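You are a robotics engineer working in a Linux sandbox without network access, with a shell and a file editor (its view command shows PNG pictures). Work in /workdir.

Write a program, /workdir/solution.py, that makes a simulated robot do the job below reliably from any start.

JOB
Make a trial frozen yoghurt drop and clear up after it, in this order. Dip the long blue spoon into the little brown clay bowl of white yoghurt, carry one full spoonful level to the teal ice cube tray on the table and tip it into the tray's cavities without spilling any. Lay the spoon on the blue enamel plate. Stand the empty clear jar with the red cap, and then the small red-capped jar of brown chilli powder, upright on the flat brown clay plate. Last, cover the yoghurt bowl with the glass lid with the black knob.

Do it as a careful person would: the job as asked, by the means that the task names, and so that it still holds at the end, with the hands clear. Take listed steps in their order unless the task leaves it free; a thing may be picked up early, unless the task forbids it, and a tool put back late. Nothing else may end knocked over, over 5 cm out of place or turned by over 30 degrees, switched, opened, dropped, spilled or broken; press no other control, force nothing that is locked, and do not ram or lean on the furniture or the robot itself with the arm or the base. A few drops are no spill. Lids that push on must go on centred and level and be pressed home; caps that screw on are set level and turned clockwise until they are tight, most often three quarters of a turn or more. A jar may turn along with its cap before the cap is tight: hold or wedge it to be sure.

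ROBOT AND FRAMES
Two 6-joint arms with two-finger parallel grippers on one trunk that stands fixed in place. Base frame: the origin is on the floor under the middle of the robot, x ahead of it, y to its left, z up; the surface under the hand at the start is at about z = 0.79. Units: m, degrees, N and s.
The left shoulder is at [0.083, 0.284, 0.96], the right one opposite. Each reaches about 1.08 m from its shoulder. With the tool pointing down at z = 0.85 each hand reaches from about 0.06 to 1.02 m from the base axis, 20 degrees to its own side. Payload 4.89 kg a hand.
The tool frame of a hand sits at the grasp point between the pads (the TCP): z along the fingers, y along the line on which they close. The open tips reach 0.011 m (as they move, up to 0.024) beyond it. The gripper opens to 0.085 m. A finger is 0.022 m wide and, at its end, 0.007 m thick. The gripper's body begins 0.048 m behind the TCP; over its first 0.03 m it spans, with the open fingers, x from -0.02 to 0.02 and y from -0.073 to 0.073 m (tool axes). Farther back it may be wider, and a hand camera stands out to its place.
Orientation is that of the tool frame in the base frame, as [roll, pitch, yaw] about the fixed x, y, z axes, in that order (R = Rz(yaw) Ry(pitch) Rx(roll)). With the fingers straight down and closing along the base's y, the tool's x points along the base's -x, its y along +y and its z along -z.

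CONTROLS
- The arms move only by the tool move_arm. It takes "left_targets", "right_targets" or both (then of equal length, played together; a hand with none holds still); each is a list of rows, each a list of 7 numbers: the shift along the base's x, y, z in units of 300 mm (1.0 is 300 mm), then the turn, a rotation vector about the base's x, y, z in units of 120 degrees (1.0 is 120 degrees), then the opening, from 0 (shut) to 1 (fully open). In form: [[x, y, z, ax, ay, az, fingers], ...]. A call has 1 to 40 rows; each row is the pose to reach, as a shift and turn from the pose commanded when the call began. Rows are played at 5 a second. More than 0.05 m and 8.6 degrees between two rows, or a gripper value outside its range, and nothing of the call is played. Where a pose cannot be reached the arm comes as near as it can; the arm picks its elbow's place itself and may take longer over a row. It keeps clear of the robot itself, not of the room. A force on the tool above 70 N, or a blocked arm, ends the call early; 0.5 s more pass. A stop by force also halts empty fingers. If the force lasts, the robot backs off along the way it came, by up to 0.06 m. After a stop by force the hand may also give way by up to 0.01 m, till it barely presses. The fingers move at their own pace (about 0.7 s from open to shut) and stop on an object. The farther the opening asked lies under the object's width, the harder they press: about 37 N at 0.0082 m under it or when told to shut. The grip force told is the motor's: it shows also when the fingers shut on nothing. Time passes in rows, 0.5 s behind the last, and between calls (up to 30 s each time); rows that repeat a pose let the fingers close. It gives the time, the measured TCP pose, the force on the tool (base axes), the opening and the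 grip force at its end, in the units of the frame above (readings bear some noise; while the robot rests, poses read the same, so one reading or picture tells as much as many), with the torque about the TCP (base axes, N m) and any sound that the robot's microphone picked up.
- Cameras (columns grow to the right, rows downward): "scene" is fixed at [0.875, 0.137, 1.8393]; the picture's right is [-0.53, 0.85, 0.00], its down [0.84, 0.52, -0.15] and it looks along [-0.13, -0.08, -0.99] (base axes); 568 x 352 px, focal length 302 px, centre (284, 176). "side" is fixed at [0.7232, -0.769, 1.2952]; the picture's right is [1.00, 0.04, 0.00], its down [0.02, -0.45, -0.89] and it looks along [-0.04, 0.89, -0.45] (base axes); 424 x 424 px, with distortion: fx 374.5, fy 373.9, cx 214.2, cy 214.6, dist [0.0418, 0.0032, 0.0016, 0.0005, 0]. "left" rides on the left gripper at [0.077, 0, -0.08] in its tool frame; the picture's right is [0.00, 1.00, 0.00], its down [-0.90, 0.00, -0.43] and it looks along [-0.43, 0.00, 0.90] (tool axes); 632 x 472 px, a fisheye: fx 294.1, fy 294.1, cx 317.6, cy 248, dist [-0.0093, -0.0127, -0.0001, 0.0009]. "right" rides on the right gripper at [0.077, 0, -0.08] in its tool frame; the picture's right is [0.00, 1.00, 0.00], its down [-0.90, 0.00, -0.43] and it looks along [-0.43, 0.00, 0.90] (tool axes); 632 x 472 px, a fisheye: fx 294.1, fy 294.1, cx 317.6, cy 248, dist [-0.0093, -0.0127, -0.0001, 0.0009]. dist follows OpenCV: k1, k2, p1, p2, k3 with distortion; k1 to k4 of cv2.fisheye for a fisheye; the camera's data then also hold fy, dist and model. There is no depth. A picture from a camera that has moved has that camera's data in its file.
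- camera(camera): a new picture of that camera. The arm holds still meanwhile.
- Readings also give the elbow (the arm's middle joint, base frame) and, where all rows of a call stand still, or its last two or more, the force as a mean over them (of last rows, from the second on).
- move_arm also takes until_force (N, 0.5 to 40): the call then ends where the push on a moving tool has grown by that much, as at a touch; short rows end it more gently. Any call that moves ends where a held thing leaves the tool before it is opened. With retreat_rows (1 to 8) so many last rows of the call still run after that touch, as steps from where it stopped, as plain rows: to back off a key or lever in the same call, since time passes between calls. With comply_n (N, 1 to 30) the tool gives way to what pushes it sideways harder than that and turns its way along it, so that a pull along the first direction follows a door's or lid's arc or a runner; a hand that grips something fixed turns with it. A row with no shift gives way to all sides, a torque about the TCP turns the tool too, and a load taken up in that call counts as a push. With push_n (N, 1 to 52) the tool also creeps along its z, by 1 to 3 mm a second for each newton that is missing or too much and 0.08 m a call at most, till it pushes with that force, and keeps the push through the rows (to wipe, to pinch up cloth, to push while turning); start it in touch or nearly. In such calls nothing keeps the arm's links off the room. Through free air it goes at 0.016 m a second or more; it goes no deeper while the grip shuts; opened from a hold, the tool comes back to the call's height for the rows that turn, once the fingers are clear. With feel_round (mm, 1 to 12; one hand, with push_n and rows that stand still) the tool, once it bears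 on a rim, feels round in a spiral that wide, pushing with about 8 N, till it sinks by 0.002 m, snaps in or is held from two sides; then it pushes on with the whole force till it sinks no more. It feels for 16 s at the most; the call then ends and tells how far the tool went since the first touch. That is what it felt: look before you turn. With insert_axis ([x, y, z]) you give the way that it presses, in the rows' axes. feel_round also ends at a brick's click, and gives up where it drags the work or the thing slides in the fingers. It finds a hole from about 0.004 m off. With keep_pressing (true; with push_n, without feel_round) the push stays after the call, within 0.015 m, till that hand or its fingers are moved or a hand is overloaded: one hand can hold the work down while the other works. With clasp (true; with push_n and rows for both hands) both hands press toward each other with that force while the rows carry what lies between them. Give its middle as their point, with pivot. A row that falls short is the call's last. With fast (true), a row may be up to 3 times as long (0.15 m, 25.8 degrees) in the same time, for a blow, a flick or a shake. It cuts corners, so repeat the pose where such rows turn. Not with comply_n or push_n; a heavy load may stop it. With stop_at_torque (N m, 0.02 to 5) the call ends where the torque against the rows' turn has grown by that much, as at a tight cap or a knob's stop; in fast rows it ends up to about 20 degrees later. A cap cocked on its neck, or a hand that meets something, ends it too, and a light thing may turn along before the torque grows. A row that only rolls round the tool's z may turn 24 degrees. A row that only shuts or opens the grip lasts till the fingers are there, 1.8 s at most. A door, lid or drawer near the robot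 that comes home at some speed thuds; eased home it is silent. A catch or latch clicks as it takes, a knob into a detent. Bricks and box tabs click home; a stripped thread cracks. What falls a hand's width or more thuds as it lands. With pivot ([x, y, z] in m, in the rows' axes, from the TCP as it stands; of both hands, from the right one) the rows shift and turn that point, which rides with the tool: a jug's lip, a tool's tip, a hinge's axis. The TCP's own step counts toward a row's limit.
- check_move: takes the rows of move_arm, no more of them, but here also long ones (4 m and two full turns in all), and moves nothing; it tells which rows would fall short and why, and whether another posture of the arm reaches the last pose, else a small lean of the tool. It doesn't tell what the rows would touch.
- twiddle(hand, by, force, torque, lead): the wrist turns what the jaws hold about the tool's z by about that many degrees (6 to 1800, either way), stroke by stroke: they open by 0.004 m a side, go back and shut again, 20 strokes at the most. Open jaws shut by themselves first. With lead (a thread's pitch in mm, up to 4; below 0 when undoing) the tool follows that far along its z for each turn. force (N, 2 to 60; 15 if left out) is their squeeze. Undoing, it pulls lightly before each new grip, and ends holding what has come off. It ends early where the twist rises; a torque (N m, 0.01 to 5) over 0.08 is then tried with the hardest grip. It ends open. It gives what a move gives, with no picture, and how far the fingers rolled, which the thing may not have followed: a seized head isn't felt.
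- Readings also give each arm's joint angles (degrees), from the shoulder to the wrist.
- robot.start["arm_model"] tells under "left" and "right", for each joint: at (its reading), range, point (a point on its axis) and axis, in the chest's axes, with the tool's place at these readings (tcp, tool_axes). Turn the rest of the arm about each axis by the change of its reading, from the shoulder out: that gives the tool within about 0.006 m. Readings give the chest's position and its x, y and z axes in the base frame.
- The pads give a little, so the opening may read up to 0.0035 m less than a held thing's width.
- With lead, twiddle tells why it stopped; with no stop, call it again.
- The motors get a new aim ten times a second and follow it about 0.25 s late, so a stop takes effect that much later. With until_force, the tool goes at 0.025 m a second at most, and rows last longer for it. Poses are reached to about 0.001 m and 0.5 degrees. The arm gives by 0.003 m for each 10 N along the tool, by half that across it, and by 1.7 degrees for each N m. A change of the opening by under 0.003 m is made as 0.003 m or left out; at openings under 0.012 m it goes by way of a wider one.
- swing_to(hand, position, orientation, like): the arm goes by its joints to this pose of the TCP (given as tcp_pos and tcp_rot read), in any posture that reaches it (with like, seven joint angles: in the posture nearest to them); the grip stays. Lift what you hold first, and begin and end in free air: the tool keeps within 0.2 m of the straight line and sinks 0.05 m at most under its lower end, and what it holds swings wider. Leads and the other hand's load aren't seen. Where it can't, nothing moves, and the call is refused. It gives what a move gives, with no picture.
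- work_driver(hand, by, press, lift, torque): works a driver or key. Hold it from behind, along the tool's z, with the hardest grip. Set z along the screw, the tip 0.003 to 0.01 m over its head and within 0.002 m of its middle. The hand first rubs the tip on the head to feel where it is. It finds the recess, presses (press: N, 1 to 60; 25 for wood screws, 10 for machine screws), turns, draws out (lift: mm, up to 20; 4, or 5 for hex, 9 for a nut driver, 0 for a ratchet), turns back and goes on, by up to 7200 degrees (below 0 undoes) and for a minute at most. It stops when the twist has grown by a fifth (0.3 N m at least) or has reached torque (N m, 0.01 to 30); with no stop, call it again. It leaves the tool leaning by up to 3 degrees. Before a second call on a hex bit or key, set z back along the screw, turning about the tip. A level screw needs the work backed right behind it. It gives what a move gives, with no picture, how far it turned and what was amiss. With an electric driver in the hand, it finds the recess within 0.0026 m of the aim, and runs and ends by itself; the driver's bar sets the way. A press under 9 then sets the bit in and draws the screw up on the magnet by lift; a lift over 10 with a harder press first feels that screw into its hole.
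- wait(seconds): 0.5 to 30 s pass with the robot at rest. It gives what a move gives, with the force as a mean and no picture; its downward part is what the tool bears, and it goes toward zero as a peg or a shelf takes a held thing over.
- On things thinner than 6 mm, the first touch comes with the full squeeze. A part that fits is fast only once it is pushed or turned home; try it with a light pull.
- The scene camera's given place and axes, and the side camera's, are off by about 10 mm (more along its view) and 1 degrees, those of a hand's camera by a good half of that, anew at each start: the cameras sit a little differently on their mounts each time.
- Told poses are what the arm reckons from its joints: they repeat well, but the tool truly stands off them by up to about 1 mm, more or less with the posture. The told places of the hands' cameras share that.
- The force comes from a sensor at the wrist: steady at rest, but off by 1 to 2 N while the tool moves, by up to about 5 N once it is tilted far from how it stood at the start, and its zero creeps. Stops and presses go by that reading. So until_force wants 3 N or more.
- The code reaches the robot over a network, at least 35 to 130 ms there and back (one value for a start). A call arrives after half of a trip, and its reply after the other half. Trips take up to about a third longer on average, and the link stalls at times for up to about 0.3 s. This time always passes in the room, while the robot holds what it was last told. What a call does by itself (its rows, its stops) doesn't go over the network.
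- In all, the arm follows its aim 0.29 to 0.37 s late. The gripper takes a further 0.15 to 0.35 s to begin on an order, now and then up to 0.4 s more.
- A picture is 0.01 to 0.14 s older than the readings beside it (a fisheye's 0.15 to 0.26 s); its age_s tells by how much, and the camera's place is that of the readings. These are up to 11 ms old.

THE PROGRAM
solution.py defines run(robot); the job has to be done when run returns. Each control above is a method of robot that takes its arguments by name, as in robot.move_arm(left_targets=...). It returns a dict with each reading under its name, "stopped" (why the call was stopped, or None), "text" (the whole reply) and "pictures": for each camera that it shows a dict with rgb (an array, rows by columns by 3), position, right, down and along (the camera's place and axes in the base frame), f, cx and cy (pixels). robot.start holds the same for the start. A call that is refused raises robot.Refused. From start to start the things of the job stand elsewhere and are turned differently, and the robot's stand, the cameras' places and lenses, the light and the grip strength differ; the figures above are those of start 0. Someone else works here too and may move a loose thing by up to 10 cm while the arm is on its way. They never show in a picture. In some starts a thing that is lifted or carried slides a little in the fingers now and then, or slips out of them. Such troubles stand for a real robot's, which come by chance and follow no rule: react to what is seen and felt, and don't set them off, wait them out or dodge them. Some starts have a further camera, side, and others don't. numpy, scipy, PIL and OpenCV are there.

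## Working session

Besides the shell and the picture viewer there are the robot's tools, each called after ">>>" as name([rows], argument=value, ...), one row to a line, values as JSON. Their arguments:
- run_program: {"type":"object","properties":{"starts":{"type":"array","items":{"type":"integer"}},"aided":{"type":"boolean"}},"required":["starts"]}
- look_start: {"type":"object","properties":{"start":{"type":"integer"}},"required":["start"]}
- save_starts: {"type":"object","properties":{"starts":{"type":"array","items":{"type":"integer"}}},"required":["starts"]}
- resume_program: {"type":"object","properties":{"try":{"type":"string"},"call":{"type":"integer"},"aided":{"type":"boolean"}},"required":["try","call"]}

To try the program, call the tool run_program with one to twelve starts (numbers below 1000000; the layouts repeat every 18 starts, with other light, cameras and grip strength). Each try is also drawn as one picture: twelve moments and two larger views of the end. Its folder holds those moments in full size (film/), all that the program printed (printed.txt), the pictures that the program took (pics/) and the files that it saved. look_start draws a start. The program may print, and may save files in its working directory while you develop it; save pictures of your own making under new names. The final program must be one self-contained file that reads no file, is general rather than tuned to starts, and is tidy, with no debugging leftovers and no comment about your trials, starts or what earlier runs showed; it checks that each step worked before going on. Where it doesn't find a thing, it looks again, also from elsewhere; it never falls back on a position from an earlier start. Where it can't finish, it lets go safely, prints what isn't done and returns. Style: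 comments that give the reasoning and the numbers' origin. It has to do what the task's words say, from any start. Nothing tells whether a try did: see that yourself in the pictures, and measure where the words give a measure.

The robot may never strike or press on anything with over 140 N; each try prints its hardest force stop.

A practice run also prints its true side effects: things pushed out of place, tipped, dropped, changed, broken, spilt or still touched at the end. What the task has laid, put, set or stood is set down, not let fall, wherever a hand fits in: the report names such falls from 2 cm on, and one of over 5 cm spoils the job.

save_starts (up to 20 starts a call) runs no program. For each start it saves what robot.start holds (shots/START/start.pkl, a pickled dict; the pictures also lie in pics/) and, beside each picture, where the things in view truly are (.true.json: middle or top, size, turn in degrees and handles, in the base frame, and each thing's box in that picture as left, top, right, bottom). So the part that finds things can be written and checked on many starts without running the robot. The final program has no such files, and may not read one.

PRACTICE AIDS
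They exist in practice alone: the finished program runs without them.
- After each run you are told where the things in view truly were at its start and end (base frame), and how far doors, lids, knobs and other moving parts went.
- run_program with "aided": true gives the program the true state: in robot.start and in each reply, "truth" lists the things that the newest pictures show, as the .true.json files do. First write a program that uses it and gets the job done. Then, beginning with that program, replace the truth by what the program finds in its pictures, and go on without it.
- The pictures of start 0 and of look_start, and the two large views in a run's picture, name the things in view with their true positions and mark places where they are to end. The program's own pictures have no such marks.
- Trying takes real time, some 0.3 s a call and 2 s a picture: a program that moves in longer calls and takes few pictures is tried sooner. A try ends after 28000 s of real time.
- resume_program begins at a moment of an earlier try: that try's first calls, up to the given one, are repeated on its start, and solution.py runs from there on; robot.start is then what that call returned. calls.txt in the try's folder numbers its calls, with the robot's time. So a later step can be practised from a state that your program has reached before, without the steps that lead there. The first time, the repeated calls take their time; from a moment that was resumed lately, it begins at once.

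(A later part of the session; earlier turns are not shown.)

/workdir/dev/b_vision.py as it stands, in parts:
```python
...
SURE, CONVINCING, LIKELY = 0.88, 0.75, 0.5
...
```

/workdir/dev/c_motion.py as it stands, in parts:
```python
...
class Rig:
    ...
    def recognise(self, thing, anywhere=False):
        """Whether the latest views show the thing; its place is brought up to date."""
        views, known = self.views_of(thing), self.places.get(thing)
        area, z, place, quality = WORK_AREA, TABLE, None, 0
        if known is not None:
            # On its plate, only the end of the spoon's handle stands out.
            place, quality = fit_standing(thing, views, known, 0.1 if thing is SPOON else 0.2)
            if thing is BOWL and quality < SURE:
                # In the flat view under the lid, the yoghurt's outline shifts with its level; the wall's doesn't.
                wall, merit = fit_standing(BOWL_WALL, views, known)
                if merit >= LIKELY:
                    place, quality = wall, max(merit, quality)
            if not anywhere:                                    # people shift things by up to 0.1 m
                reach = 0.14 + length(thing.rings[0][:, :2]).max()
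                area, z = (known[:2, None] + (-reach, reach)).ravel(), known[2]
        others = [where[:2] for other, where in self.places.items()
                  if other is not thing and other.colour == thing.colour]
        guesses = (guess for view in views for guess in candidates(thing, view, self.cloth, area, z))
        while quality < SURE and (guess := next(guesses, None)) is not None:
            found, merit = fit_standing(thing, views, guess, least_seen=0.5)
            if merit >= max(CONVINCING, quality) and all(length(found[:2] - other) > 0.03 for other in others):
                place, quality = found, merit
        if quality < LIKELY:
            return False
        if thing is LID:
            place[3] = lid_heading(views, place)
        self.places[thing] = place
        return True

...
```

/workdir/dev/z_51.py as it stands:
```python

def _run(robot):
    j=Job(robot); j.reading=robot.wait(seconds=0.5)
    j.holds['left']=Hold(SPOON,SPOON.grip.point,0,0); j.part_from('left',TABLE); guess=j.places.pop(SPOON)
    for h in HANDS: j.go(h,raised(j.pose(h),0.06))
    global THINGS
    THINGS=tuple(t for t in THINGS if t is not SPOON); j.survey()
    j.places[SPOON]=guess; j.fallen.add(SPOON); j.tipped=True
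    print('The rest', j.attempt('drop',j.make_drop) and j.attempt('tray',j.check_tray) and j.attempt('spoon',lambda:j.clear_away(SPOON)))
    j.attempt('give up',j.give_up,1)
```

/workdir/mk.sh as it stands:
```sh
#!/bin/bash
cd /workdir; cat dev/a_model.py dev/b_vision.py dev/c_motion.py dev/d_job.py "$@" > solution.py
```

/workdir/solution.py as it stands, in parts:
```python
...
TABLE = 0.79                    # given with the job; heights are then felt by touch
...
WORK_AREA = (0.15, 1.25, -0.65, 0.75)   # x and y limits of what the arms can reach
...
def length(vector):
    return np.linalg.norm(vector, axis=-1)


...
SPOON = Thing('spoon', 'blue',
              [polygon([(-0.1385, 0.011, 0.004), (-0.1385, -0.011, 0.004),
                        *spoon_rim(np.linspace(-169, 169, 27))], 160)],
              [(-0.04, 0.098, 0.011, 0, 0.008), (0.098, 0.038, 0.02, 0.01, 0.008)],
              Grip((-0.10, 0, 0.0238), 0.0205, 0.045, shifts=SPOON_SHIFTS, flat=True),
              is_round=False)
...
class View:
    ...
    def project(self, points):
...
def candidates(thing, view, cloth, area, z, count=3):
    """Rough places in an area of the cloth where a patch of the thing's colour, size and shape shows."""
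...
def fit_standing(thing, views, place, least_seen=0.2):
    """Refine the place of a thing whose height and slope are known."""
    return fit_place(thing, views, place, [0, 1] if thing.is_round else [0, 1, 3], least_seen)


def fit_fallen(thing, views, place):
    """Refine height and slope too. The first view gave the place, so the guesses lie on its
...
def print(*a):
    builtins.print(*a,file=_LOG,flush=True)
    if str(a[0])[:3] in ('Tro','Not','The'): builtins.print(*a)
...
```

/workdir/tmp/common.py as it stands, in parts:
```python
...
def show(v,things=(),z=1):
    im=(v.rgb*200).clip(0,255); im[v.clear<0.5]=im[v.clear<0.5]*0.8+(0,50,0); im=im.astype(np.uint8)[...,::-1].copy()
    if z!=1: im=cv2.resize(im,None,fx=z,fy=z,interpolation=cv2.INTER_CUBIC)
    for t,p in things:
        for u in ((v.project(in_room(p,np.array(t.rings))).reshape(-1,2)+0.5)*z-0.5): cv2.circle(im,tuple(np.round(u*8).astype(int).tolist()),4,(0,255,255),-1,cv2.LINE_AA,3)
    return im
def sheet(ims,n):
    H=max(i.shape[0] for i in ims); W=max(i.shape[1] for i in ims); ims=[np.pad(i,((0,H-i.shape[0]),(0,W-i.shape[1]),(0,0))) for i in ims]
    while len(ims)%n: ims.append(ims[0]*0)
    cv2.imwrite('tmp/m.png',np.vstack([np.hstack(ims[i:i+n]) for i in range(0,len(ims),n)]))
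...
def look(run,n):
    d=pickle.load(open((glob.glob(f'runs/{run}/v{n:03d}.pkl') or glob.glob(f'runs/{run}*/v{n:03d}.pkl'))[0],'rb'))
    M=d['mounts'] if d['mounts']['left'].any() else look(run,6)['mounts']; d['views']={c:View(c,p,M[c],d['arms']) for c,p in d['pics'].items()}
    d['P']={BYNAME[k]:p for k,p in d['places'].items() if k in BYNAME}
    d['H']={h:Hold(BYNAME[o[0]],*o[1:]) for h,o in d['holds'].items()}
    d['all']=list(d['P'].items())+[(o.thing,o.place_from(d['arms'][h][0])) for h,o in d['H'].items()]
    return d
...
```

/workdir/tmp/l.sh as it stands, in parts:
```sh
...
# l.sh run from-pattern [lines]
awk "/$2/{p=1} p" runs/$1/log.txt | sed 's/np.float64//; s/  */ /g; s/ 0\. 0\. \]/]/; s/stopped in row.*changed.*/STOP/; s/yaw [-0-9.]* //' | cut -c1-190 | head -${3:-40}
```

```bash
cd /workdir; cp dev_bak3/solution_031.py solution.py; grep -E "look|see spoon" runs/034_start51/log.txt | sed 's/  */ /g' | cut -c1-170 | sed -n 7,28p; python3 - <<'EOF'
exec(open('tmp/common.py').read())
ims=[]
for n,c in ((7,'scene'),(8,'left'),(10,'left')):
    d=look('034_start51',n); t=d['truth']['enamel spoon']; V=list(d['views'].values()); F=[]
    for v in V:
        for g in candidates(SPOON,v,d['cloth'],WORK_AREA,TABLE):
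            if length(g[:2]-t['centre'][:2])<0.15: p,q=fit_standing(SPOON,V,g,0.5); p2,q2=fit_fallen(SPOON,[v]+[u for u in V if u is not v],g); print(n,v.camera,g,'flat',round(q,2),'free',p2,round(q2,2)); F.append((q2,tuple(p2)))
    im=show(d['views'][c],[(SPOON,np.array(max(F)[1]))] if F else [],3 if c=='scene' else 1)
    if c=='scene': u=(3*d['views'][c].project(t['centre'])).astype(int); im=im[u[1]-236:u[1]+236,u[0]-316:u[0]+316]
    ims.append(im)
print(t); sheet(ims,3)
EOF
```

```text
 look 7
 see spoon False [ 0.6047 0.3607 0.79 -54.9739 0. ] [0.06, 0.63, 0.5, 0.41, 0.69, 0.66, 0.58] err [ 0.7 -95.3] yaw 10.0 tilt 10 z [0.783, 0.838]
 see spoon False [ 0.6047 0.3607 0.79 -54.9739 0. ] [0.06, 0.63, 0.5, 0.31, 0.68, 0.66, 0.57] err [ 0.7 -95.3] yaw 10.0 tilt 10 z [0.783, 0.838]
 look 8
 see spoon False [ 0.6047 0.3607 0.79 -54.9739 0. ] [0.0, 0.54, 0.47, 0.43, 0.53, 0.49, 0.0] err [ 0.7 -95.3] yaw 10.0 tilt 10 z [0.783, 0.838]
 see spoon False [ 0.6047 0.3607 0.79 -54.9739 0. ] [0.0, 0.47, 0.46, 0.26, 0.52, 0.48, 0.0] err [ 0.7 -95.3] yaw 10.0 tilt 10 z [0.783, 0.838]
 look 9
 see spoon False [ 0.6047 0.3607 0.79 -54.9739 0. ] [0.0, 0.53, 0.47, 0.43, 0.53, 0.0, 0.0, 0.48, 0.0, 0.0] err [ 0.7 -95.3] yaw 10.0 tilt 10 z [0.783, 0.838]
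 see spoon False [ 0.6047 0.3607 0.79 -54.9739 0. ] [0.0, 0.46, 0.5, 0.26, 0.53, 0.0, 0.49, 0.48, 0.0, 0.0] err [ 0.7 -95.3] yaw 10.0 tilt 10 z [0.783, 0.838]
 look 10
 see spoon False [ 0.6047 0.3607 0.79 -54.9739 0. ] [0.0, 0.0, 0.0, 0.0, 0.0, 0.0, 0.0] err [ 0.7 -95.3] yaw 10.0 tilt 10 z [0.783, 0.838]
 see spoon False [ 0.6047 0.3607 0.79 -54.9739 0. ] [0.0, 0.0, 0.0, 0.0, 0.0, 0.0, 0.0] err [ 0.7 -95.3] yaw 10.0 tilt 10 z [0.783, 0.838]
 look 11
 see spoon False [ 0.6047 0.3607 0.79 -54.9739 0. ] [0.0, 0.0, 0.0, 0.0] err [ 0.7 -95.3] yaw 10.0 tilt 10 z [0.783, 0.838]
 see spoon False [ 0.6047 0.3607 0.79 -54.9739 0. ] [0.0, 0.0, 0.0, 0.0] err [ 0.7 -95.3] yaw 10.0 tilt 10 z [0.783, 0.838]
 look 12
 see spoon False [ 0.6047 0.3607 0.79 -54.9739 0. ] [0.22, 0.65, 0.5, 0.41, 0.64, 0.65, 0.58] err [ 0.7 -95.3] yaw 10.0 tilt 10 z [0.783, 0.838]
 see spoon False [ 0.6047 0.3607 0.79 -54.9739 0. ] [0.22, 0.63, 0.5, 0.31, 0.64, 0.65, 0.59] err [ 0.7 -95.3] yaw 10.0 tilt 10 z [0.783, 0.838]
 look 13
 see spoon False [ 0.6047 0.3607 0.79 -54.9739 0. ] [0.22, 0.65, 0.55, 0.4, 0.67, 0.65, 0.59] err [ 0.7 -95.3] yaw 10.0 tilt 10 z [0.783, 0.838]
 see spoon False [ 0.6047 0.3607 0.79 -54.9739 0. ] [0.22, 0.64, 0.49, 0.33, 0.64, 0.65, 0.59] err [ 0.7 -95.3] yaw 10.0 tilt 10 z [0.783, 0.838]
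 look 14
7 scene [  0.594   0.474   0.79  295.      0.   ] flat 0.63 free [  0.6035   0.4551   0.8075 295.0481   9.3772] 0.85
7 scene [  0.574   0.51    0.79  295.      0.   ] flat 0.5 free [  0.603    0.4556   0.8082 294.855    9.6176] 0.82
7 left [  0.61    0.458   0.79  300.      0.   ] flat 0.68 free [  0.6035   0.4551   0.8075 295.0444   9.3167] 0.84
8 scene [  0.594   0.474   0.79  295.      0.   ] flat 0.47 free [  0.6029   0.456    0.8056 295.1995   8.6945] 0.84
8 scene [  0.574   0.51    0.79  295.      0.   ] flat 0.46 free [  0.5838   0.4972   0.7972 295.3385   9.0257] 0.63
8 left [  0.602   0.482   0.79  305.      0.   ] flat 0.52 free [  0.603    0.4559   0.8056 295.1829   8.6948] 0.85
10 left [  0.586   0.49    0.79  295.      0.   ] flat 0.0 free [  0.586   0.49    0.79  295.      0.   ] 0.0
{'name': 'enamel spoon', 'centre': [0.604, 0.456, 0.811], 'size': [0.277, 0.051, 0.007], 'yaw': -65.0, 'tilt': 10, 'foot_top_z': [0.783, 0.838]}
```

View /workdir/tmp/m.png

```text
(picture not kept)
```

```bash
cd /workdir; python3 - <<'EOF'
def sub(f,a,b):
    s=open(f).read(); assert s.count(a)==1,(f,a,s.count(a)); open(f,'w').write(s.replace(a,b))
c='dev/c_motion.py'
sub(c,'''        while quality < SURE and (guess''','''        # A fallen spoon may be tilted and half white, but nothing else is long and blue.
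        needed = LIKELY if thing is SPOON and thing in self.fallen else CONVINCING
        while quality < SURE and (guess''')
sub(c,'merit >= max(CONVINCING, quality) and all','merit >= max(needed, quality) and all')
EOF
./mk.sh dev/z_debug.py dev/z_51.py; python3 -c "import solution" && echo built
```

```text
built
```

>>> resume_program(try="030_start51", call=79, aided=true)

```text
start 51: the program ran to its end; ended at 286 s after 117 calls; force stops 0; side effects: none; picture: runs/035_start51/film.png
truly, at the start (base frame, m): enamel spoon middle [0.547, -0.118, 0.793], turned 2.0 degrees; nut bowl middle [0.689, 0.163, 0.811], turned -173.0 degrees; ice cube tray middle [0.72, 0.32, 0.806], turned 0.0 degrees; enamel plate middle [0.97, -0.04, 0.801], turned -90.0 degrees; small jar middle [0.88, -0.24, 0.854], turned -90.0 degrees; clay plate middle [0.97, 0.2, 0.801], turned -90.0 degrees; chilli powder jar middle [0.97, 0.39, 0.844], turned -90.0 degrees; slow cooker lid middle [0.461, 0.12, 0.821], turned -9.0 degrees; small jar cap middle [0.88, -0.24, 0.929], turned -90.0 degrees
truly, at the end (base frame, m): enamel spoon middle [0.937, -0.025, 0.814], turned -25.0 degrees; nut bowl middle [0.689, 0.163, 0.811], turned -173.0 degrees; ice cube tray middle [0.72, 0.322, 0.806], turned 0.0 degrees; enamel plate middle [0.973, -0.041, 0.801], turned -90.0 degrees; small jar middle [0.88, -0.24, 0.854], turned -90.0 degrees; clay plate middle [0.97, 0.2, 0.801], turned -90.0 degrees; chilli powder jar middle [0.97, 0.39, 0.844], turned -90.0 degrees; slow cooker lid middle [0.461, 0.12, 0.821], turned -9.0 degrees
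Trouble while trying to drop: yoghurt is left on the spoon.
The rest True
tilts {'enamel spoon': 1}
```

```bash
cd /workdir; grep -E "look|see spoon|held|load|NOTE|Trouble|^tip|^carry|^put|close_on" runs/035_start51/log.txt | sed 's/np.float64//g; s/  */ /g' | cut -c1-150 | sed -n 7,70p | grep -v "^ look"; ./mk.sh; awk 'length>120{print FNR": "length}' solution.py; grep -n -i -E "start [0-9]|run [0-9]|debug|truth|open\(|pickle| print\(" solution.py; python3 tmp/mock.py "[0]" "range(18)" | grep -c "job is done"
```

```text
 see spoon True [ 0.6193 0.4391 0.79 298.4631 0. ] [0.06, 0.63, 0.55, 0.41, 0.64, 0.65, 0.59] err [ 15.3 -16.9] yaw 3.5 tilt 10 z [0.783, 0.838]
NOTE fallen spoon [ 0.6035 0.4552 0.8063 295.4667 8.4444] 0.83 ([0.604, 0.456, 0.811], -65.0, 10, [0.783, 0.838])
 see spoon True [ 0.6035 0.4552 0.8063 295.3713 8.4444] [0.83, 0.57, 0.38, 0.0, 0.57, 0.0, 0.38] err [-0.5 -0.8] yaw 0.4 tilt 10 z [0.783, 0.838]
 see spoon True [ 0.604 0.4554 0.8063 295.1858 8.4444] [0.82, 0.75, 0.75, 0.61, 0.75, 0.0, 0.0] err [ 0. -0.6] yaw 0.2 tilt 10 z [0.783, 0.838]
close_on left
 see spoon True [ 0.6038 0.4553 0.8063 295.0736 8.4444] [0.87, 0.68, 0.67, 0.56, 0.68, 0.69, 0.0] err [-0.2 -0.7] yaw 0.1 tilt 10 z [0.783, 0.838]
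carry left
 held x-0.0998 lean-0.1 [ 0.5553 0.4337 0.8689 -54.8003 0.3169] [0.76] ([0.556, 0.433, 0.873], -55.0, 4, [0.865, 0.88])
tip left
 held x-0.1004 lean-0.2 [ 0.5641 0.4205 0.915 -54.9489 -29.1092] [0.88] ([0.565, 0.419, 0.918], -55.0, 29, [0.847, 0.989])
 held x-0.0993 lean-0.1 [ 0.5534 0.436 0.8677 -55.1003 -0.1028] [0.85] ([0.554, 0.435, 0.871], -55.0, 4, [0.865, 0.877])
 load 0.019
Trouble while trying to drop: yoghurt is left on the spoon.
carry left
 held x-0.0990 lean-0.1 [ 0.5531 0.4362 0.8676 -55.1003 -0.1318] [0.87] ([0.554, 0.435, 0.871], -55.0, 4, [0.865, 0.877])
tip left
 held x-0.1003 lean-0.1 [ 0.5641 0.4195 0.9146 -55.0982 -29.3055] [0.98] ([0.565, 0.418, 0.918], -55.0, 29, [0.846, 0.989])
 held x-0.1005 lean3.2 [ 0.5532 0.4372 0.8626 -54.7 -3.2098] [0.89] ([0.554, 0.436, 0.866], -55.0, 3, [0.855, 0.877])
 load 0.0
NOTE tray 5 0 4
put left enamel plate
 see spoon True [ 0.938 -0.0248 0.81 -24.7407 0. ] [1.0] err [1. 0.2] yaw 0.3 tilt 1 z [0.808, 0.82]
1450:                print(f'Trouble while trying to {name}: {trouble}.')
1468:            print('Not done: ' + '; '.join(name for name, _ in steps[done:]) + '.')
1470:    print('The job is done.')
18
```

```bash
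cd /workdir; ls; wc solution.py; cp solution.py /tmp/sol_before.py; cat mk.sh; grep -n -i "truth\|debug\|open(" solution.py | head
```

```text
dev
dev_bak1
dev_bak2
dev_bak3
log.txt
mk.sh
pics
runs
shots
solution.py
start0
tmp
 1470  8975 74142 solution.py
#!/bin/bash
cd /workdir; cat dev/a_model.py dev/b_vision.py dev/c_motion.py dev/d_job.py "$@" > solution.py
```

```bash
cd /workdir; sed -n 1,520p solution.py
```

```text
"""Make a trial frozen yoghurt drop and clear up after it.

The things are found by colour and outline in the pictures of the overhead
camera and the two hand cameras, whose mounting errors are first measured on
the lace cloth. Every move is checked beforehand against a model of the arms,
every thing is looked at again just before it is touched, and every step is
confirmed by sight or by feel before the next one begins.

A hand pose is (x, y, z, heading, lean): the fingers close along a level line
and point down, leaning by `lean` degrees toward `heading`. The place of a
thing is (x, y, z, heading, lean) too, of the middle of its underside.
"""
import contextlib
import copy
import itertools
from dataclasses import dataclass

import cv2
import numpy as np
from scipy.optimize import least_squares
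from scipy.spatial import cKDTree
from scipy.spatial.transform import Rotation

TABLE = 0.79                    # given with the job; heights are then felt by touch
HANDS = ('left', 'right')
OTHER = {'left': 'right', 'right': 'left'}
FULL_OPENING = 0.085
WORK_AREA = (0.15, 1.25, -0.65, 0.75)   # x and y limits of what the arms can reach


class Trouble(Exception):
    """A step did not go as planned; it may be tried again."""


class NoWay(Trouble):
    """No clear way leads to a pose; nothing has moved."""


class Unseen(Trouble):
    """The pictures do not show what was looked for."""


# ---------------------------------------------------------------- geometry

def wrap(degrees):
    return (degrees + 180) % 360 - 180


def toward(heading):
    """Level unit vector(s) of a heading."""
    a = np.radians(heading)
    return np.stack([np.cos(a), np.sin(a), np.zeros_like(a)], -1)


def bearing(vector):
    return np.degrees(np.arctan2(vector[..., 1], vector[..., 0]))


def length(vector):
    return np.linalg.norm(vector, axis=-1)


def axes(place):
    """Axes (as columns) of a place: x along its heading, raised by its lean."""
    place = np.asarray(place, float)
    ahead, lean = toward(place[..., 3]), np.radians(place[..., 4:5])
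    x = ahead * np.cos(lean) + np.sin(lean) * (0, 0, 1)
    y = toward(place[..., 3] + 90)
    return np.stack([x, y, np.cross(x, y)], -1)


def tool_axes(pose):
    """Axes of the tool frame; the hand camera sits behind the heading."""
    return axes(pose) * (-1, 1, -1)


def in_room(place, points):
    """Points given in a thing's own axes, in the base frame."""
    return place[:3] + np.asarray(points, float) @ axes(place).T


def shifted(pose, by):
    moved = np.array(pose, float)
    moved[..., :3] += by
    return moved


def raised(pose, by):
    return shifted(pose, (0, 0, by))


def in_all_headings(points):
    return np.array([[*point, heading, 0] for point in points for heading in range(0, 360, 10)])


def line(*poses, step=0.04, turn=7.0):
    """Rows through these poses (without the first), inside move_arm's row limits."""
    rows = []
    for a, b in zip(poses, poses[1:]):
        change = np.subtract(b, a)
        count = int(np.ceil(max(length(change[:3]) / step, length(change[3:]) / turn)))
        rows += [a + change * (i + 1) / count for i in range(count)]
    return np.array(rows or [poses[-1]], float)


# --------------------------------------------------------------- arm model

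# Lengths read from robot.start["arm_model"]: two mirrored six-joint arms.
ARM_BASE = {'left': np.array([0.06, 0.42, 0.96]), 'right': np.array([0.06, -0.42, 0.96])}
INWARD = {'left': -1, 'right': 1}
UPPER_ARM, FOREARM, WRIST_SIDE, WRIST_LINK, TOOL_LENGTH = 0.425, 0.3922, 0.134, 0.0997, 0.2422
# The joints' ranges, narrowed so that elbow and wrist stay off their stretched postures.
JOINT_LOW = np.array([-100, -25, 14, -60, 12, -171])
JOINT_HIGH = np.array([100, 105, 158, 268, 168, 171])


def solve_arm(hand, poses):
    """Elbow-up posture for each pose: degrees left to the nearest joint limit
    (negative if out of reach) and the elbow and the three wrist joints."""
    poses, side = np.atleast_2d(poses), INWARD[hand]
    tool, base = tool_axes(poses), ARM_BASE[hand]
    wrist3 = poses[:, :3] - TOOL_LENGTH * tool[:, :, 2]
    span = np.maximum(length((wrist3 - base)[:, :2]), WRIST_SIDE)
    swing = bearing(wrist3 - base) - np.degrees(np.arcsin(side * WRIST_SIDE / span))
    ahead, across = toward(swing), toward(swing + 90)
    link = np.cross(tool[:, :, 2], across)
    link /= length(link)[:, None] + 1e-9
    wrist2 = wrist3 - WRIST_LINK * link
    wrist1 = wrist2 - side * WRIST_SIDE * across
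    out, up = ((wrist1 - base) * ahead).sum(1), wrist1[:, 2] - base[2]
    cosine = (out ** 2 + up ** 2 - UPPER_ARM ** 2 - FOREARM ** 2) / (2 * UPPER_ARM * FOREARM)
    bend = np.arccos(np.clip(cosine, -1, 1))
    stoop = np.arctan2(out, up) - np.arctan2(FOREARM * np.sin(bend), UPPER_ARM + FOREARM * np.cos(bend))
    joints = np.degrees([
        np.radians(side * swing), stoop, bend,
        stoop + bend + np.arctan2(link[:, 2], (link * ahead).sum(1)),
        np.arccos(side * (tool[:, :, 2] * across).sum(1)),
        side * np.arctan2((tool[:, :, 1] * link).sum(1), -(tool[:, :, 0] * link).sum(1))]).T
    margin = np.minimum(joints - JOINT_LOW, JOINT_HIGH - joints).min(1)
    elbow = base + UPPER_ARM * (ahead * np.sin(stoop)[:, None] + np.cos(stoop)[:, None] * (0, 0, 1))
    return margin, (elbow, wrist1, wrist2, wrist3)


def unwound(hand, pose):
    """The pose with its heading within half a turn of the arm's own direction,
    so that blending two poses never takes the wrist through its end stop."""
    pose = np.array(pose, float)
    own = bearing(pose[..., :3] - ARM_BASE[hand]) - 10 * INWARD[hand]
    pose[..., 3] = own + wrap(pose[..., 3] - own)
    return pose


def fingertip(opening):
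    """How far the tips reach beyond the TCP: 0.024 m shut, 0.011 m fully open."""
    return 0.024 - 0.013 * (opening / FULL_OPENING) ** 2


def arm_balls(hand, poses, opening):
    """Balls (x, y, z, radius) that enclose gripper, camera and arm, for each pose."""
    poses = np.atleast_2d(poses)
    half, tip = opening / 2, fingertip(opening)
    finger = [(0, half + 0.003, tip - 0.011, 0.011), (0, half + 0.007, tip - 0.028, 0.013),
              (0, half + 0.016, tip - 0.055, 0.02), (0, 0.052, -0.068, 0.024)]
    own = np.array(finger + [(x, -y, z, r) for x, y, z, r in finger]
                   + [(0, 0, -0.072, 0.024), (0.077, 0, -0.092, 0.028), (0.045, 0, -0.125, 0.03)]
                   + [(0, 0, z, 0.047) for z in np.arange(-0.11, -0.29, -0.04)])
    centres = [poses[:, None, :3] + own[:, :3] @ tool_axes(poses).transpose(0, 2, 1)]
    radii = list(own[:, 3])
    elbow, wrist1, wrist2, wrist3 = solve_arm(hand, poses)[1]
    beside = wrist2 - wrist1                  # the upper arm runs beside the forearm's plane
    for a, b, radius, count in ((wrist3, wrist2 + 0.4 * (wrist2 - wrist3), 0.05, 3),
                                (wrist2, wrist1 - 0.15 * beside, 0.05, 4),
                                (wrist1, elbow, 0.048, 9), (elbow, elbow + beside, 0.07, 3),
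                                (elbow + beside, ARM_BASE[hand] + beside, 0.065, 7)):
        centres.append(a[:, None] + (b - a)[:, None] * np.linspace(0, 1, count)[:, None])
        radii += [radius] * count
    centres = np.concatenate(centres, 1)
    return np.dstack([centres, np.broadcast_to(radii, centres.shape[:2])])


# ------------------------------------------------------------------ things

@dataclass
class Grip:
    """How a thing is picked up."""
    point: tuple            # where the TCP goes, in the thing's own axes
    width: float            # of the thing between the pads
    opening: float          # of the fingers on their way in and out
    leans: tuple = (0,)     # leans of the hand that are possible, the best first
    shifts: tuple = (0,)    # likewise, shifts of the point along the thing
    flat: bool = False      # a flat handle: taken along its length, with the tips at the table


@dataclass(eq=False)
class Thing:
    """Measures of one thing, in metres, about the middle of its underside."""
    name: str
    colour: str
    rings: list             # edges of the coloured part; the outermost in a view is its outline
    solids: list            # upright prisms: (middle x, half length, half width, rounding, top)
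    grip: Grip = None
    is_round: bool = True   # of the coloured part
    sunken: bool = False    # the colour is seen through an opening: the innermost edge counts

    def footprint(self):
        """Points round the underside."""
        ring = circle(1, 0)[::2]
        return np.vstack([polygon(np.sign(ring) * (x, y, 0) + rounding * ring + (middle, 0, 0), 30)
                          for middle, x, y, rounding, _ in self.solids])


@dataclass
class Hold:
    """How a thing sits in a hand."""
    thing: Thing
    point: tuple            # the TCP, in the thing's own axes
    turn: float             # the hand's heading and lean, less those of the thing
    lean: float

    def pose_for(self, place, at=(0, 0, 0)):
        """Hand pose(s) that bring the thing's point `at` to this place."""
        return shifted(place, axes(place) @ np.subtract(self.point, at)) + (0, 0, 0, self.turn, self.lean)

    def place_from(self, pose):
        place = np.subtract(pose, (0, 0, 0, self.turn, self.lean))
        return shifted(place, -axes(place) @ np.array(self.point))


def circle(radius, z):
    return radius * toward(np.arange(0, 360, 5)) + (0, 0, z)


def polygon(corners, count=120):
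    """Evenly spaced points round a closed, anticlockwise list of corners."""
    corners = np.array(list(corners) + [corners[0]], float)
    run = np.r_[0, np.cumsum(length(np.diff(corners, axis=0)))]
    at = (np.arange(count) + 0.5) * run[-1] / count
    return np.stack([np.interp(at, run, column) for column in corners.T], -1)


def rectangle(x, y, z):
    return polygon([(x, y, z), (-x, y, z), (-x, -y, z), (x, -y, z)])


def spoon_rim(angles, inset=0.0):
    """Points on the oval rim of the spoon's bowl; angle 0 is its tip."""
    return toward(angles) * (0.0485 - inset, 0.03 - inset, 0) + (0.098, 0, 0.007)


# All sizes were measured in close, calibrated views of the things.
# The spoon is taken where its handle is widest, or, if that end is hemmed in, nearer its neck.
SPOON_SHIFTS = (0, 0.012, -0.012, 0.025, -0.022, 0.04, 0.1, 0.085, 0.115, 0.07, 0.13, 0.055, -0.032)
# The jars are taken by their caps, which leaves their weight hanging below the pads;
# a leaning hand reaches up to 0.14 m farther.
JAR_LEANS = (0, 15, 25, 35, 45, 55)
SPOON = Thing('spoon', 'blue',
              [polygon([(-0.1385, 0.011, 0.004), (-0.1385, -0.011, 0.004),
                        *spoon_rim(np.linspace(-169, 169, 27))], 160)],
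              [(-0.04, 0.098, 0.011, 0, 0.008), (0.098, 0.038, 0.02, 0.01, 0.008)],
              Grip((-0.10, 0, 0.0238), 0.0205, 0.045, shifts=SPOON_SHIFTS, flat=True),
              is_round=False)
BOWL = Thing('yoghurt bowl', 'white', [circle(0.063, 0.0305), circle(0.0653, 0.0387)],
             [(0, 0, 0, 0.069, 0.041)], sunken=True)
BOWL_WALL = Thing('yoghurt bowl', 'shaded clay',
                  [circle(0.069, 0.0403), circle(0.0637, 0.025), circle(0.0542, 0.012), circle(0.037, 0)], [])
TRAY = Thing('ice cube tray', 'teal', [rectangle(0.134, 0.052, 0.0305), rectangle(0.131, 0.05, 0.017)],
             [(0, 0.135, 0.0525, 0, 0.032)], is_round=False)
BLUE_PLATE = Thing('enamel plate', 'blue', [circle(0.1133, 0.016)], [(0, 0, 0, 0.115, 0.021)])
CLAY_PLATE = Thing('clay plate', 'clay', [circle(0.104, 0.016)], [(0, 0, 0, 0.105, 0.021)])
EMPTY_JAR = Thing('empty jar', 'red', [circle(0.0312, 0.1488), circle(0.0312, 0.1296)],
                  [(0, 0, 0, 0.034, 0.149)], Grip((0, 0, 0.133), 0.064, FULL_OPENING, JAR_LEANS))
CHILLI_JAR = Thing('chilli jar', 'red', [circle(0.022, 0.1288), circle(0.022, 0.1096)],
                   [(0, 0, 0, 0.025, 0.129)], Grip((0, 0, 0.113), 0.046, 0.07, JAR_LEANS))
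LID = Thing('glass lid', 'black', [circle(0.02, 0.06), circle(0.02, 0.047)],
            [(0, 0.02, 0, 0.0955, 0.02), (0, 0, 0, 0.07, 0.033), (0, 0, 0, 0.022, 0.063)],
            Grip((0, 0, 0.06), 0.043, 0.07))
JARS = (EMPTY_JAR, CHILLI_JAR)
THINGS = (*JARS, BLUE_PLATE, CLAY_PLATE, SPOON, BOWL, TRAY, LID)


def distance_to(thing, place, points):
    """Distance from points to a thing that stands at this place (negative inside)."""
    local = (points - place[:3]) @ axes(place)
    gaps = []
    for middle, half_x, half_y, rounding, top in thing.solids:
        x, y = abs(local[..., 0] - middle) - half_x, abs(local[..., 1]) - half_y
        aside = np.hypot(np.maximum(x, 0), np.maximum(y, 0)) + np.minimum(np.maximum(x, y), 0) - rounding
        above = local[..., 2] - top
        gaps.append(np.hypot(np.maximum(aside, 0), np.maximum(above, 0))
                    + np.minimum(np.maximum(aside, above), 0))
    return np.min(gaps, 0)


# ----------------------------------------------------------------- cameras

def ramp(value, low, high):
    return np.clip((value - low) / (high - low), 0, 1)


def colour_map(colour, rgb):
    """How well each pixel fits a colour (0 to 1); rgb is relative to the white cloth."""
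    r, g, b = np.moveaxis(rgb, -1, 0)
    most, least = rgb.max(-1), rgb.min(-1)
    scale = most + 0.1                        # keeps the noise of dark pixels from counting as hue
    if colour == 'blue':
        return ramp((b - np.maximum(r, g)) / scale, 0.08, 0.26)
    if colour == 'teal':
        return ramp((g - r) / scale, 0.04, 0.2) * ramp((b - g) / scale, 0.22, 0.12)
    # Glare pales the caps and the glazed clay, so their ramps begin low. Red has g <= b, brown g > b.
    brownish = ramp((g - b) / (g + 0.1), 0.1, 0.25)
    if colour == 'red':
        return ramp((r - g) / scale, 0.06, 0.58) * ramp(r, 0.15, 0.35) * (1 - brownish)
    if colour == 'clay':
        return ramp((r - b) / scale, 0.08, 0.5) * (0.7 + 0.3 * brownish)
    if colour == 'black':
        return ramp(most, 0.6, 0.35) * ramp((most - least) / scale, 0.26, 0.16)
    if colour == 'shaded clay':
        return np.maximum(colour_map('clay', rgb), ramp(most, 0.3, 0.12))
    return ramp(least, 0.3, 0.7)


def sample(image, pixels):
    pixels = np.asarray(pixels, np.float32)
    return cv2.remap(image, pixels[..., 0], pixels[..., 1], cv2.INTER_LINEAR)


def grid(area, z, cell):
    x, y = np.meshgrid(np.arange(*area[:2], cell), np.arange(*area[2:], cell), indexing='ij')
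    return np.stack([x, y, np.full_like(x, z)], -1)


class View:
    """One picture, its camera's geometry, and which of its pixels show the room."""

    def __init__(self, camera, picture, mount, arms):
        self.camera = camera
        self.told_position = np.array(picture['position'], float)
        u, _, vt = np.linalg.svd(np.transpose([picture[key] for key in ('right', 'down', 'along')]))
        self.told_axes = u @ vt
        self.focal = np.array([picture['f'], picture.get('fy', picture['f'])])
        self.centre = np.array([picture['cx'], picture['cy']])
        self.fisheye = picture.get('model') == 'fisheye'
        self.dist = np.array(picture.get('dist', np.zeros(5)), float)
        self.remount(mount)
        rgb = np.asarray(picture['rgb'], np.float32)
        few = rgb[::4, ::4].reshape(-1, 3)    # the cloth is the bulk of what is bright
        self.rgb = rgb / np.median(few[few.min(1) >= np.percentile(few.min(1), 80)], 0).clip(1)
        self.clear = self.unhidden(arms)
        self.maps = {}

    def remount(self, mount):
        """Correct the told camera pose by a shift and a turn in the camera's own axes."""
        self.position = self.told_position + self.told_axes @ mount[:3]
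        self.axes = self.told_axes @ Rotation.from_rotvec(mount[3:]).as_matrix()

    def project(self, points):
        local = (np.asarray(points, float) - self.position) @ self.axes
        aside, k = length(local[..., :2]) + 1e-12, self.dist
        if self.fisheye:
            t = np.minimum(np.arctan2(aside, local[..., 2]), 1.6)
            radius = t * (1 + k[0] * t ** 2 + k[1] * t ** 4 + k[2] * t ** 6 + k[3] * t ** 8)
        else:
            t = aside / np.maximum(local[..., 2], aside / 3)
            radius = t * (1 + k[0] * t ** 2 + k[1] * t ** 4 + k[4] * t ** 6)
        return local[..., :2] * (radius / aside)[..., None] * self.focal + self.centre

    def unhidden(self, arms):
        """Mask of the pixels not hidden by the robot; arms holds (pose, opening) by hand."""
        mask = np.zeros(self.rgb.shape[:2], np.uint8)
        if self.fisheye:                      # its round image ends 1.07 rad off the axis
            cv2.circle(mask, self.centre.astype(int).tolist(), int(1.03 * self.focal[0]), 1, -1)
        else:
            mask[:] = 1
        for hand, (pose, opening) in arms.items():
            if hand == self.camera:
                for corners in gripper_hulls(opening):
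                    pixels = self.project(pose[:3] + corners @ tool_axes(pose).T)
                    cv2.fillConvexPoly(mask, cv2.convexHull(pixels.astype(np.int32)), 0)
                continue
            for ball in arm_balls(hand, pose, opening)[0]:
                across = np.linalg.svd((ball[:3] - self.position)[None])[2][1:]
                pixels = self.project(ball[:3] + circle(ball[3] + 0.008, 0)[::6, :2] @ across)
                if (ball[:3] - self.position) @ self.axes[:, 2] > 0:
                    cv2.fillConvexPoly(mask, cv2.convexHull(pixels.astype(np.int32)), 0)
        return mask.astype(np.float32)

    def without(self, places):
        """This view with things blanked out; places are given by thing."""
        view = copy.copy(self)
        view.clear = self.clear.copy()
        for thing, place in places.items():
            for edge, (*_, top) in zip(np.split(thing.footprint(), len(thing.solids)), thing.solids):
                corners = in_room(place, np.vstack([edge, raised(edge, top)]))
                corners = corners[(corners - self.position) @ self.axes[:, 2] > 0]
                if len(corners):
                    cv2.fillConvexPoly(view.clear, cv2.convexHull(self.project(corners).astype(np.int32)), 0)
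        return view

    def shows(self, colour, pixels):
        """The colour's strength at these pixels, and whether they are in clear view."""
        if colour not in self.maps:
            self.maps[colour] = colour_map(colour, self.rgb).astype(np.float32)
        return sample(self.maps[colour], pixels), sample(self.clear, pixels) > 0.99


def gripper_hulls(opening):
    """Corner points (tool axes) of the pads, linkages and palm, which a hand's camera sees."""
    half, tip = opening / 2, fingertip(opening) + 0.001
    parts = [(0.012, [(half - 0.002, tip), (half + 0.01, tip),
                      (half - 0.002, tip - 0.045), (half + 0.018, tip - 0.045)]),
             (0.019, [(half, tip - 0.045), (half + 0.03, tip - 0.045), (0.004, -0.085), (0.072, -0.08)]),
             (0.04, [(0, -0.066), (0.04, -0.066), (0, -0.1), (0.04, -0.1)])]
    return [np.array([(x, side * y, z) for x in (-thick, thick) for y, z in section])
            for thick, section in parts for side in (-1, 1)]


def cloth_matches(a, b, slack):
    """Rays (camera axes) along which two views see the same patches of the lace.

    Both are redrawn from straight above, where they differ by a small shift only.
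    `slack` bounds that shift and stays well below the lace's period of 0.13 m."""
    cell = 0.003 if 'scene' in (a.camera, b.camera) else 0.0015    # about a pixel on the table
    half, reach = 14, int(slack / cell)
    points = grid(WORK_AREA, TABLE, cell)
    plans, clear = [], True
    for view in (a, b):
        pixels = view.project(points)
        plans.append(cv2.GaussianBlur(sample(view.rgb[..., 1], pixels), (0, 0), 1.0))
        clear = clear & (sample(view.clear, pixels) > 0.99)
        # Beyond 63 degrees from the vertical the lace is too foreshortened.
        clear = clear & (length(points - view.position) < 2.2 * (view.position[2] - TABLE))
    pairs, edge = [], half + reach
    for i, j in itertools.product(*(range(edge, size - edge, 18) for size in clear.shape)):
        patch = np.s_[i - half:i + half + 1, j - half:j + half + 1]
        if not clear[patch].all() or plans[0][patch].std() < 0.04 or plans[0][patch].mean() < 0.6:
            continue
        around = plans[1][i - edge:i + edge + 1, j - edge:j + edge + 1]
        score = cv2.matchTemplate(around, plans[0][patch], cv2.TM_CCOEFF_NORMED)
        m, n = np.unravel_index(score.argmax(), score.shape)
        if score[m, n] > 0.8 and 0 < min(m, n) and max(m, n) < 2 * reach:
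            peaks = [0.5 * (s[0] - s[2]) / (s[0] - 2 * s[1] + s[2] - 1e-9)
                     for s in (score[m - 1:m + 2, n], score[m, n - 1:n + 2])]
            shift = np.array([m + peaks[0] - reach, n + peaks[1] - reach, 0]) * cell
            pairs.append((points[i, j], points[i, j] + shift))
    pairs = np.reshape(pairs, (-1, 2, 3))
    return (pairs[:, 0] - a.position) @ a.axes, (pairs[:, 1] - b.position) @ b.axes


def calibrate(views):
    """Mounting errors of the cameras that make all views agree on the cloth."""
    cameras = sorted({view.camera for view in views})
    usual = np.tile([0.01] * 3 + [np.radians(1)] * 3, len(cameras))   # errors named with the job

    def on_table(view, rays):
        rays = rays @ view.axes.T
        return view.position[:2] + rays[:, :2] * (TABLE - view.position[2]) / rays[:, 2:]

    def misfit(errors, matches):
        for view in views:
            view.remount(errors.reshape(-1, 6)[cameras.index(view.camera)])
        gaps = [(on_table(a, rays[0]) - on_table(b, rays[1])).ravel() / 0.001 for a, b, rays in matches]
        return np.concatenate(gaps + [errors / usual])

    errors = np.zeros(len(usual))
    for slack, tolerance in ((0.045, 4.0), (0.009, 0.7)):
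        matches = [(a, b, cloth_matches(a, b, slack)) for a, b in itertools.combinations(views, 2)]
        errors = least_squares(misfit, errors, args=(matches,), loss='cauchy',
                               f_scale=tolerance, x_scale=usual).x
        left = misfit(errors, matches)
    if len(left) < 400 or np.median(abs(left)) > 1.5:
        raise Trouble('the cameras do not agree on the cloth')
    return dict(zip(cameras, errors.reshape(-1, 6)))


def find_cloth(view):
    """Outline (x, y corners) of the table's cloth: the largest bright patch from above."""
    cell = 0.005
    white, clear = view.shows('white', view.project(grid(WORK_AREA, TABLE, cell)))
    bright = (cv2.blur(white * clear, (5, 5)) > 0.5).astype(np.uint8)
    patches, _ = cv2.findContours(bright, cv2.RETR_EXTERNAL, cv2.CHAIN_APPROX_SIMPLE)
    if not patches:
        raise Trouble('the table is not in view')
    hull = cv2.convexHull(max(patches, key=cv2.contourArea))[:, 0, ::-1]
    return (hull * cell + WORK_AREA[::2]).astype(np.float32)


# ---------------------------------------------------------- finding things

# Shares of a thing's visible outline that lie on edges of its colour. A LIKELY thing counts as
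# still there. To count as moved it must be CONVINCING, as a lace roundel can match most of a circle.
SURE, CONVINCING, LIKELY = 0.88, 0.75, 0.5


def candidates(thing, view, cloth, area, z, count=3):
    """Rough places in an area of the cloth where a patch of the thing's colour, size and shape shows."""
    cell, ring = 0.004, thing.rings[0]
    points = grid(area, z + ring[:, 2].mean(), cell)
    colour, clear = view.shows(thing.colour, view.project(points))
    clear = clear.astype(np.float32)
    size = int(length(ring[:, :2]).max() / cell) + 5

    def share(mask):
        total, seen = (cv2.filter2D(image, -1, mask / np.float32(mask.sum()), borderType=cv2.BORDER_CONSTANT)
                       for image in (colour * clear, clear))
        return total / np.maximum(seen, 0.6)

    headings = [0] if thing.is_round else np.arange(0, 360, 5)
    scores = []
    for heading in headings:
        corners = (ring @ axes([0, 0, 0, heading, 0]).T)[:, 1::-1] / cell + size
        inside = np.zeros((2 * size + 1, 2 * size + 1), np.uint8)
        cv2.fillPoly(inside, [np.round(corners * 16).astype(np.int32)], 1, shift=4)
        border = cv2.dilate(inside, np.ones((3, 3), np.uint8), iterations=1 if thing.sunken else 3) - inside
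        scores.append(share(inside) - share(border))
    best, turned = np.max(scores, 0), np.argmax(scores, 0)
    corners = ((cloth - area[::2]) / cell)[:, ::-1].astype(np.int32)
    best *= cv2.fillConvexPoly(np.zeros(best.shape, np.uint8), corners, 1)
    places = []
    for _ in range(count):
        at = np.unravel_index(best.argmax(), best.shape)
```

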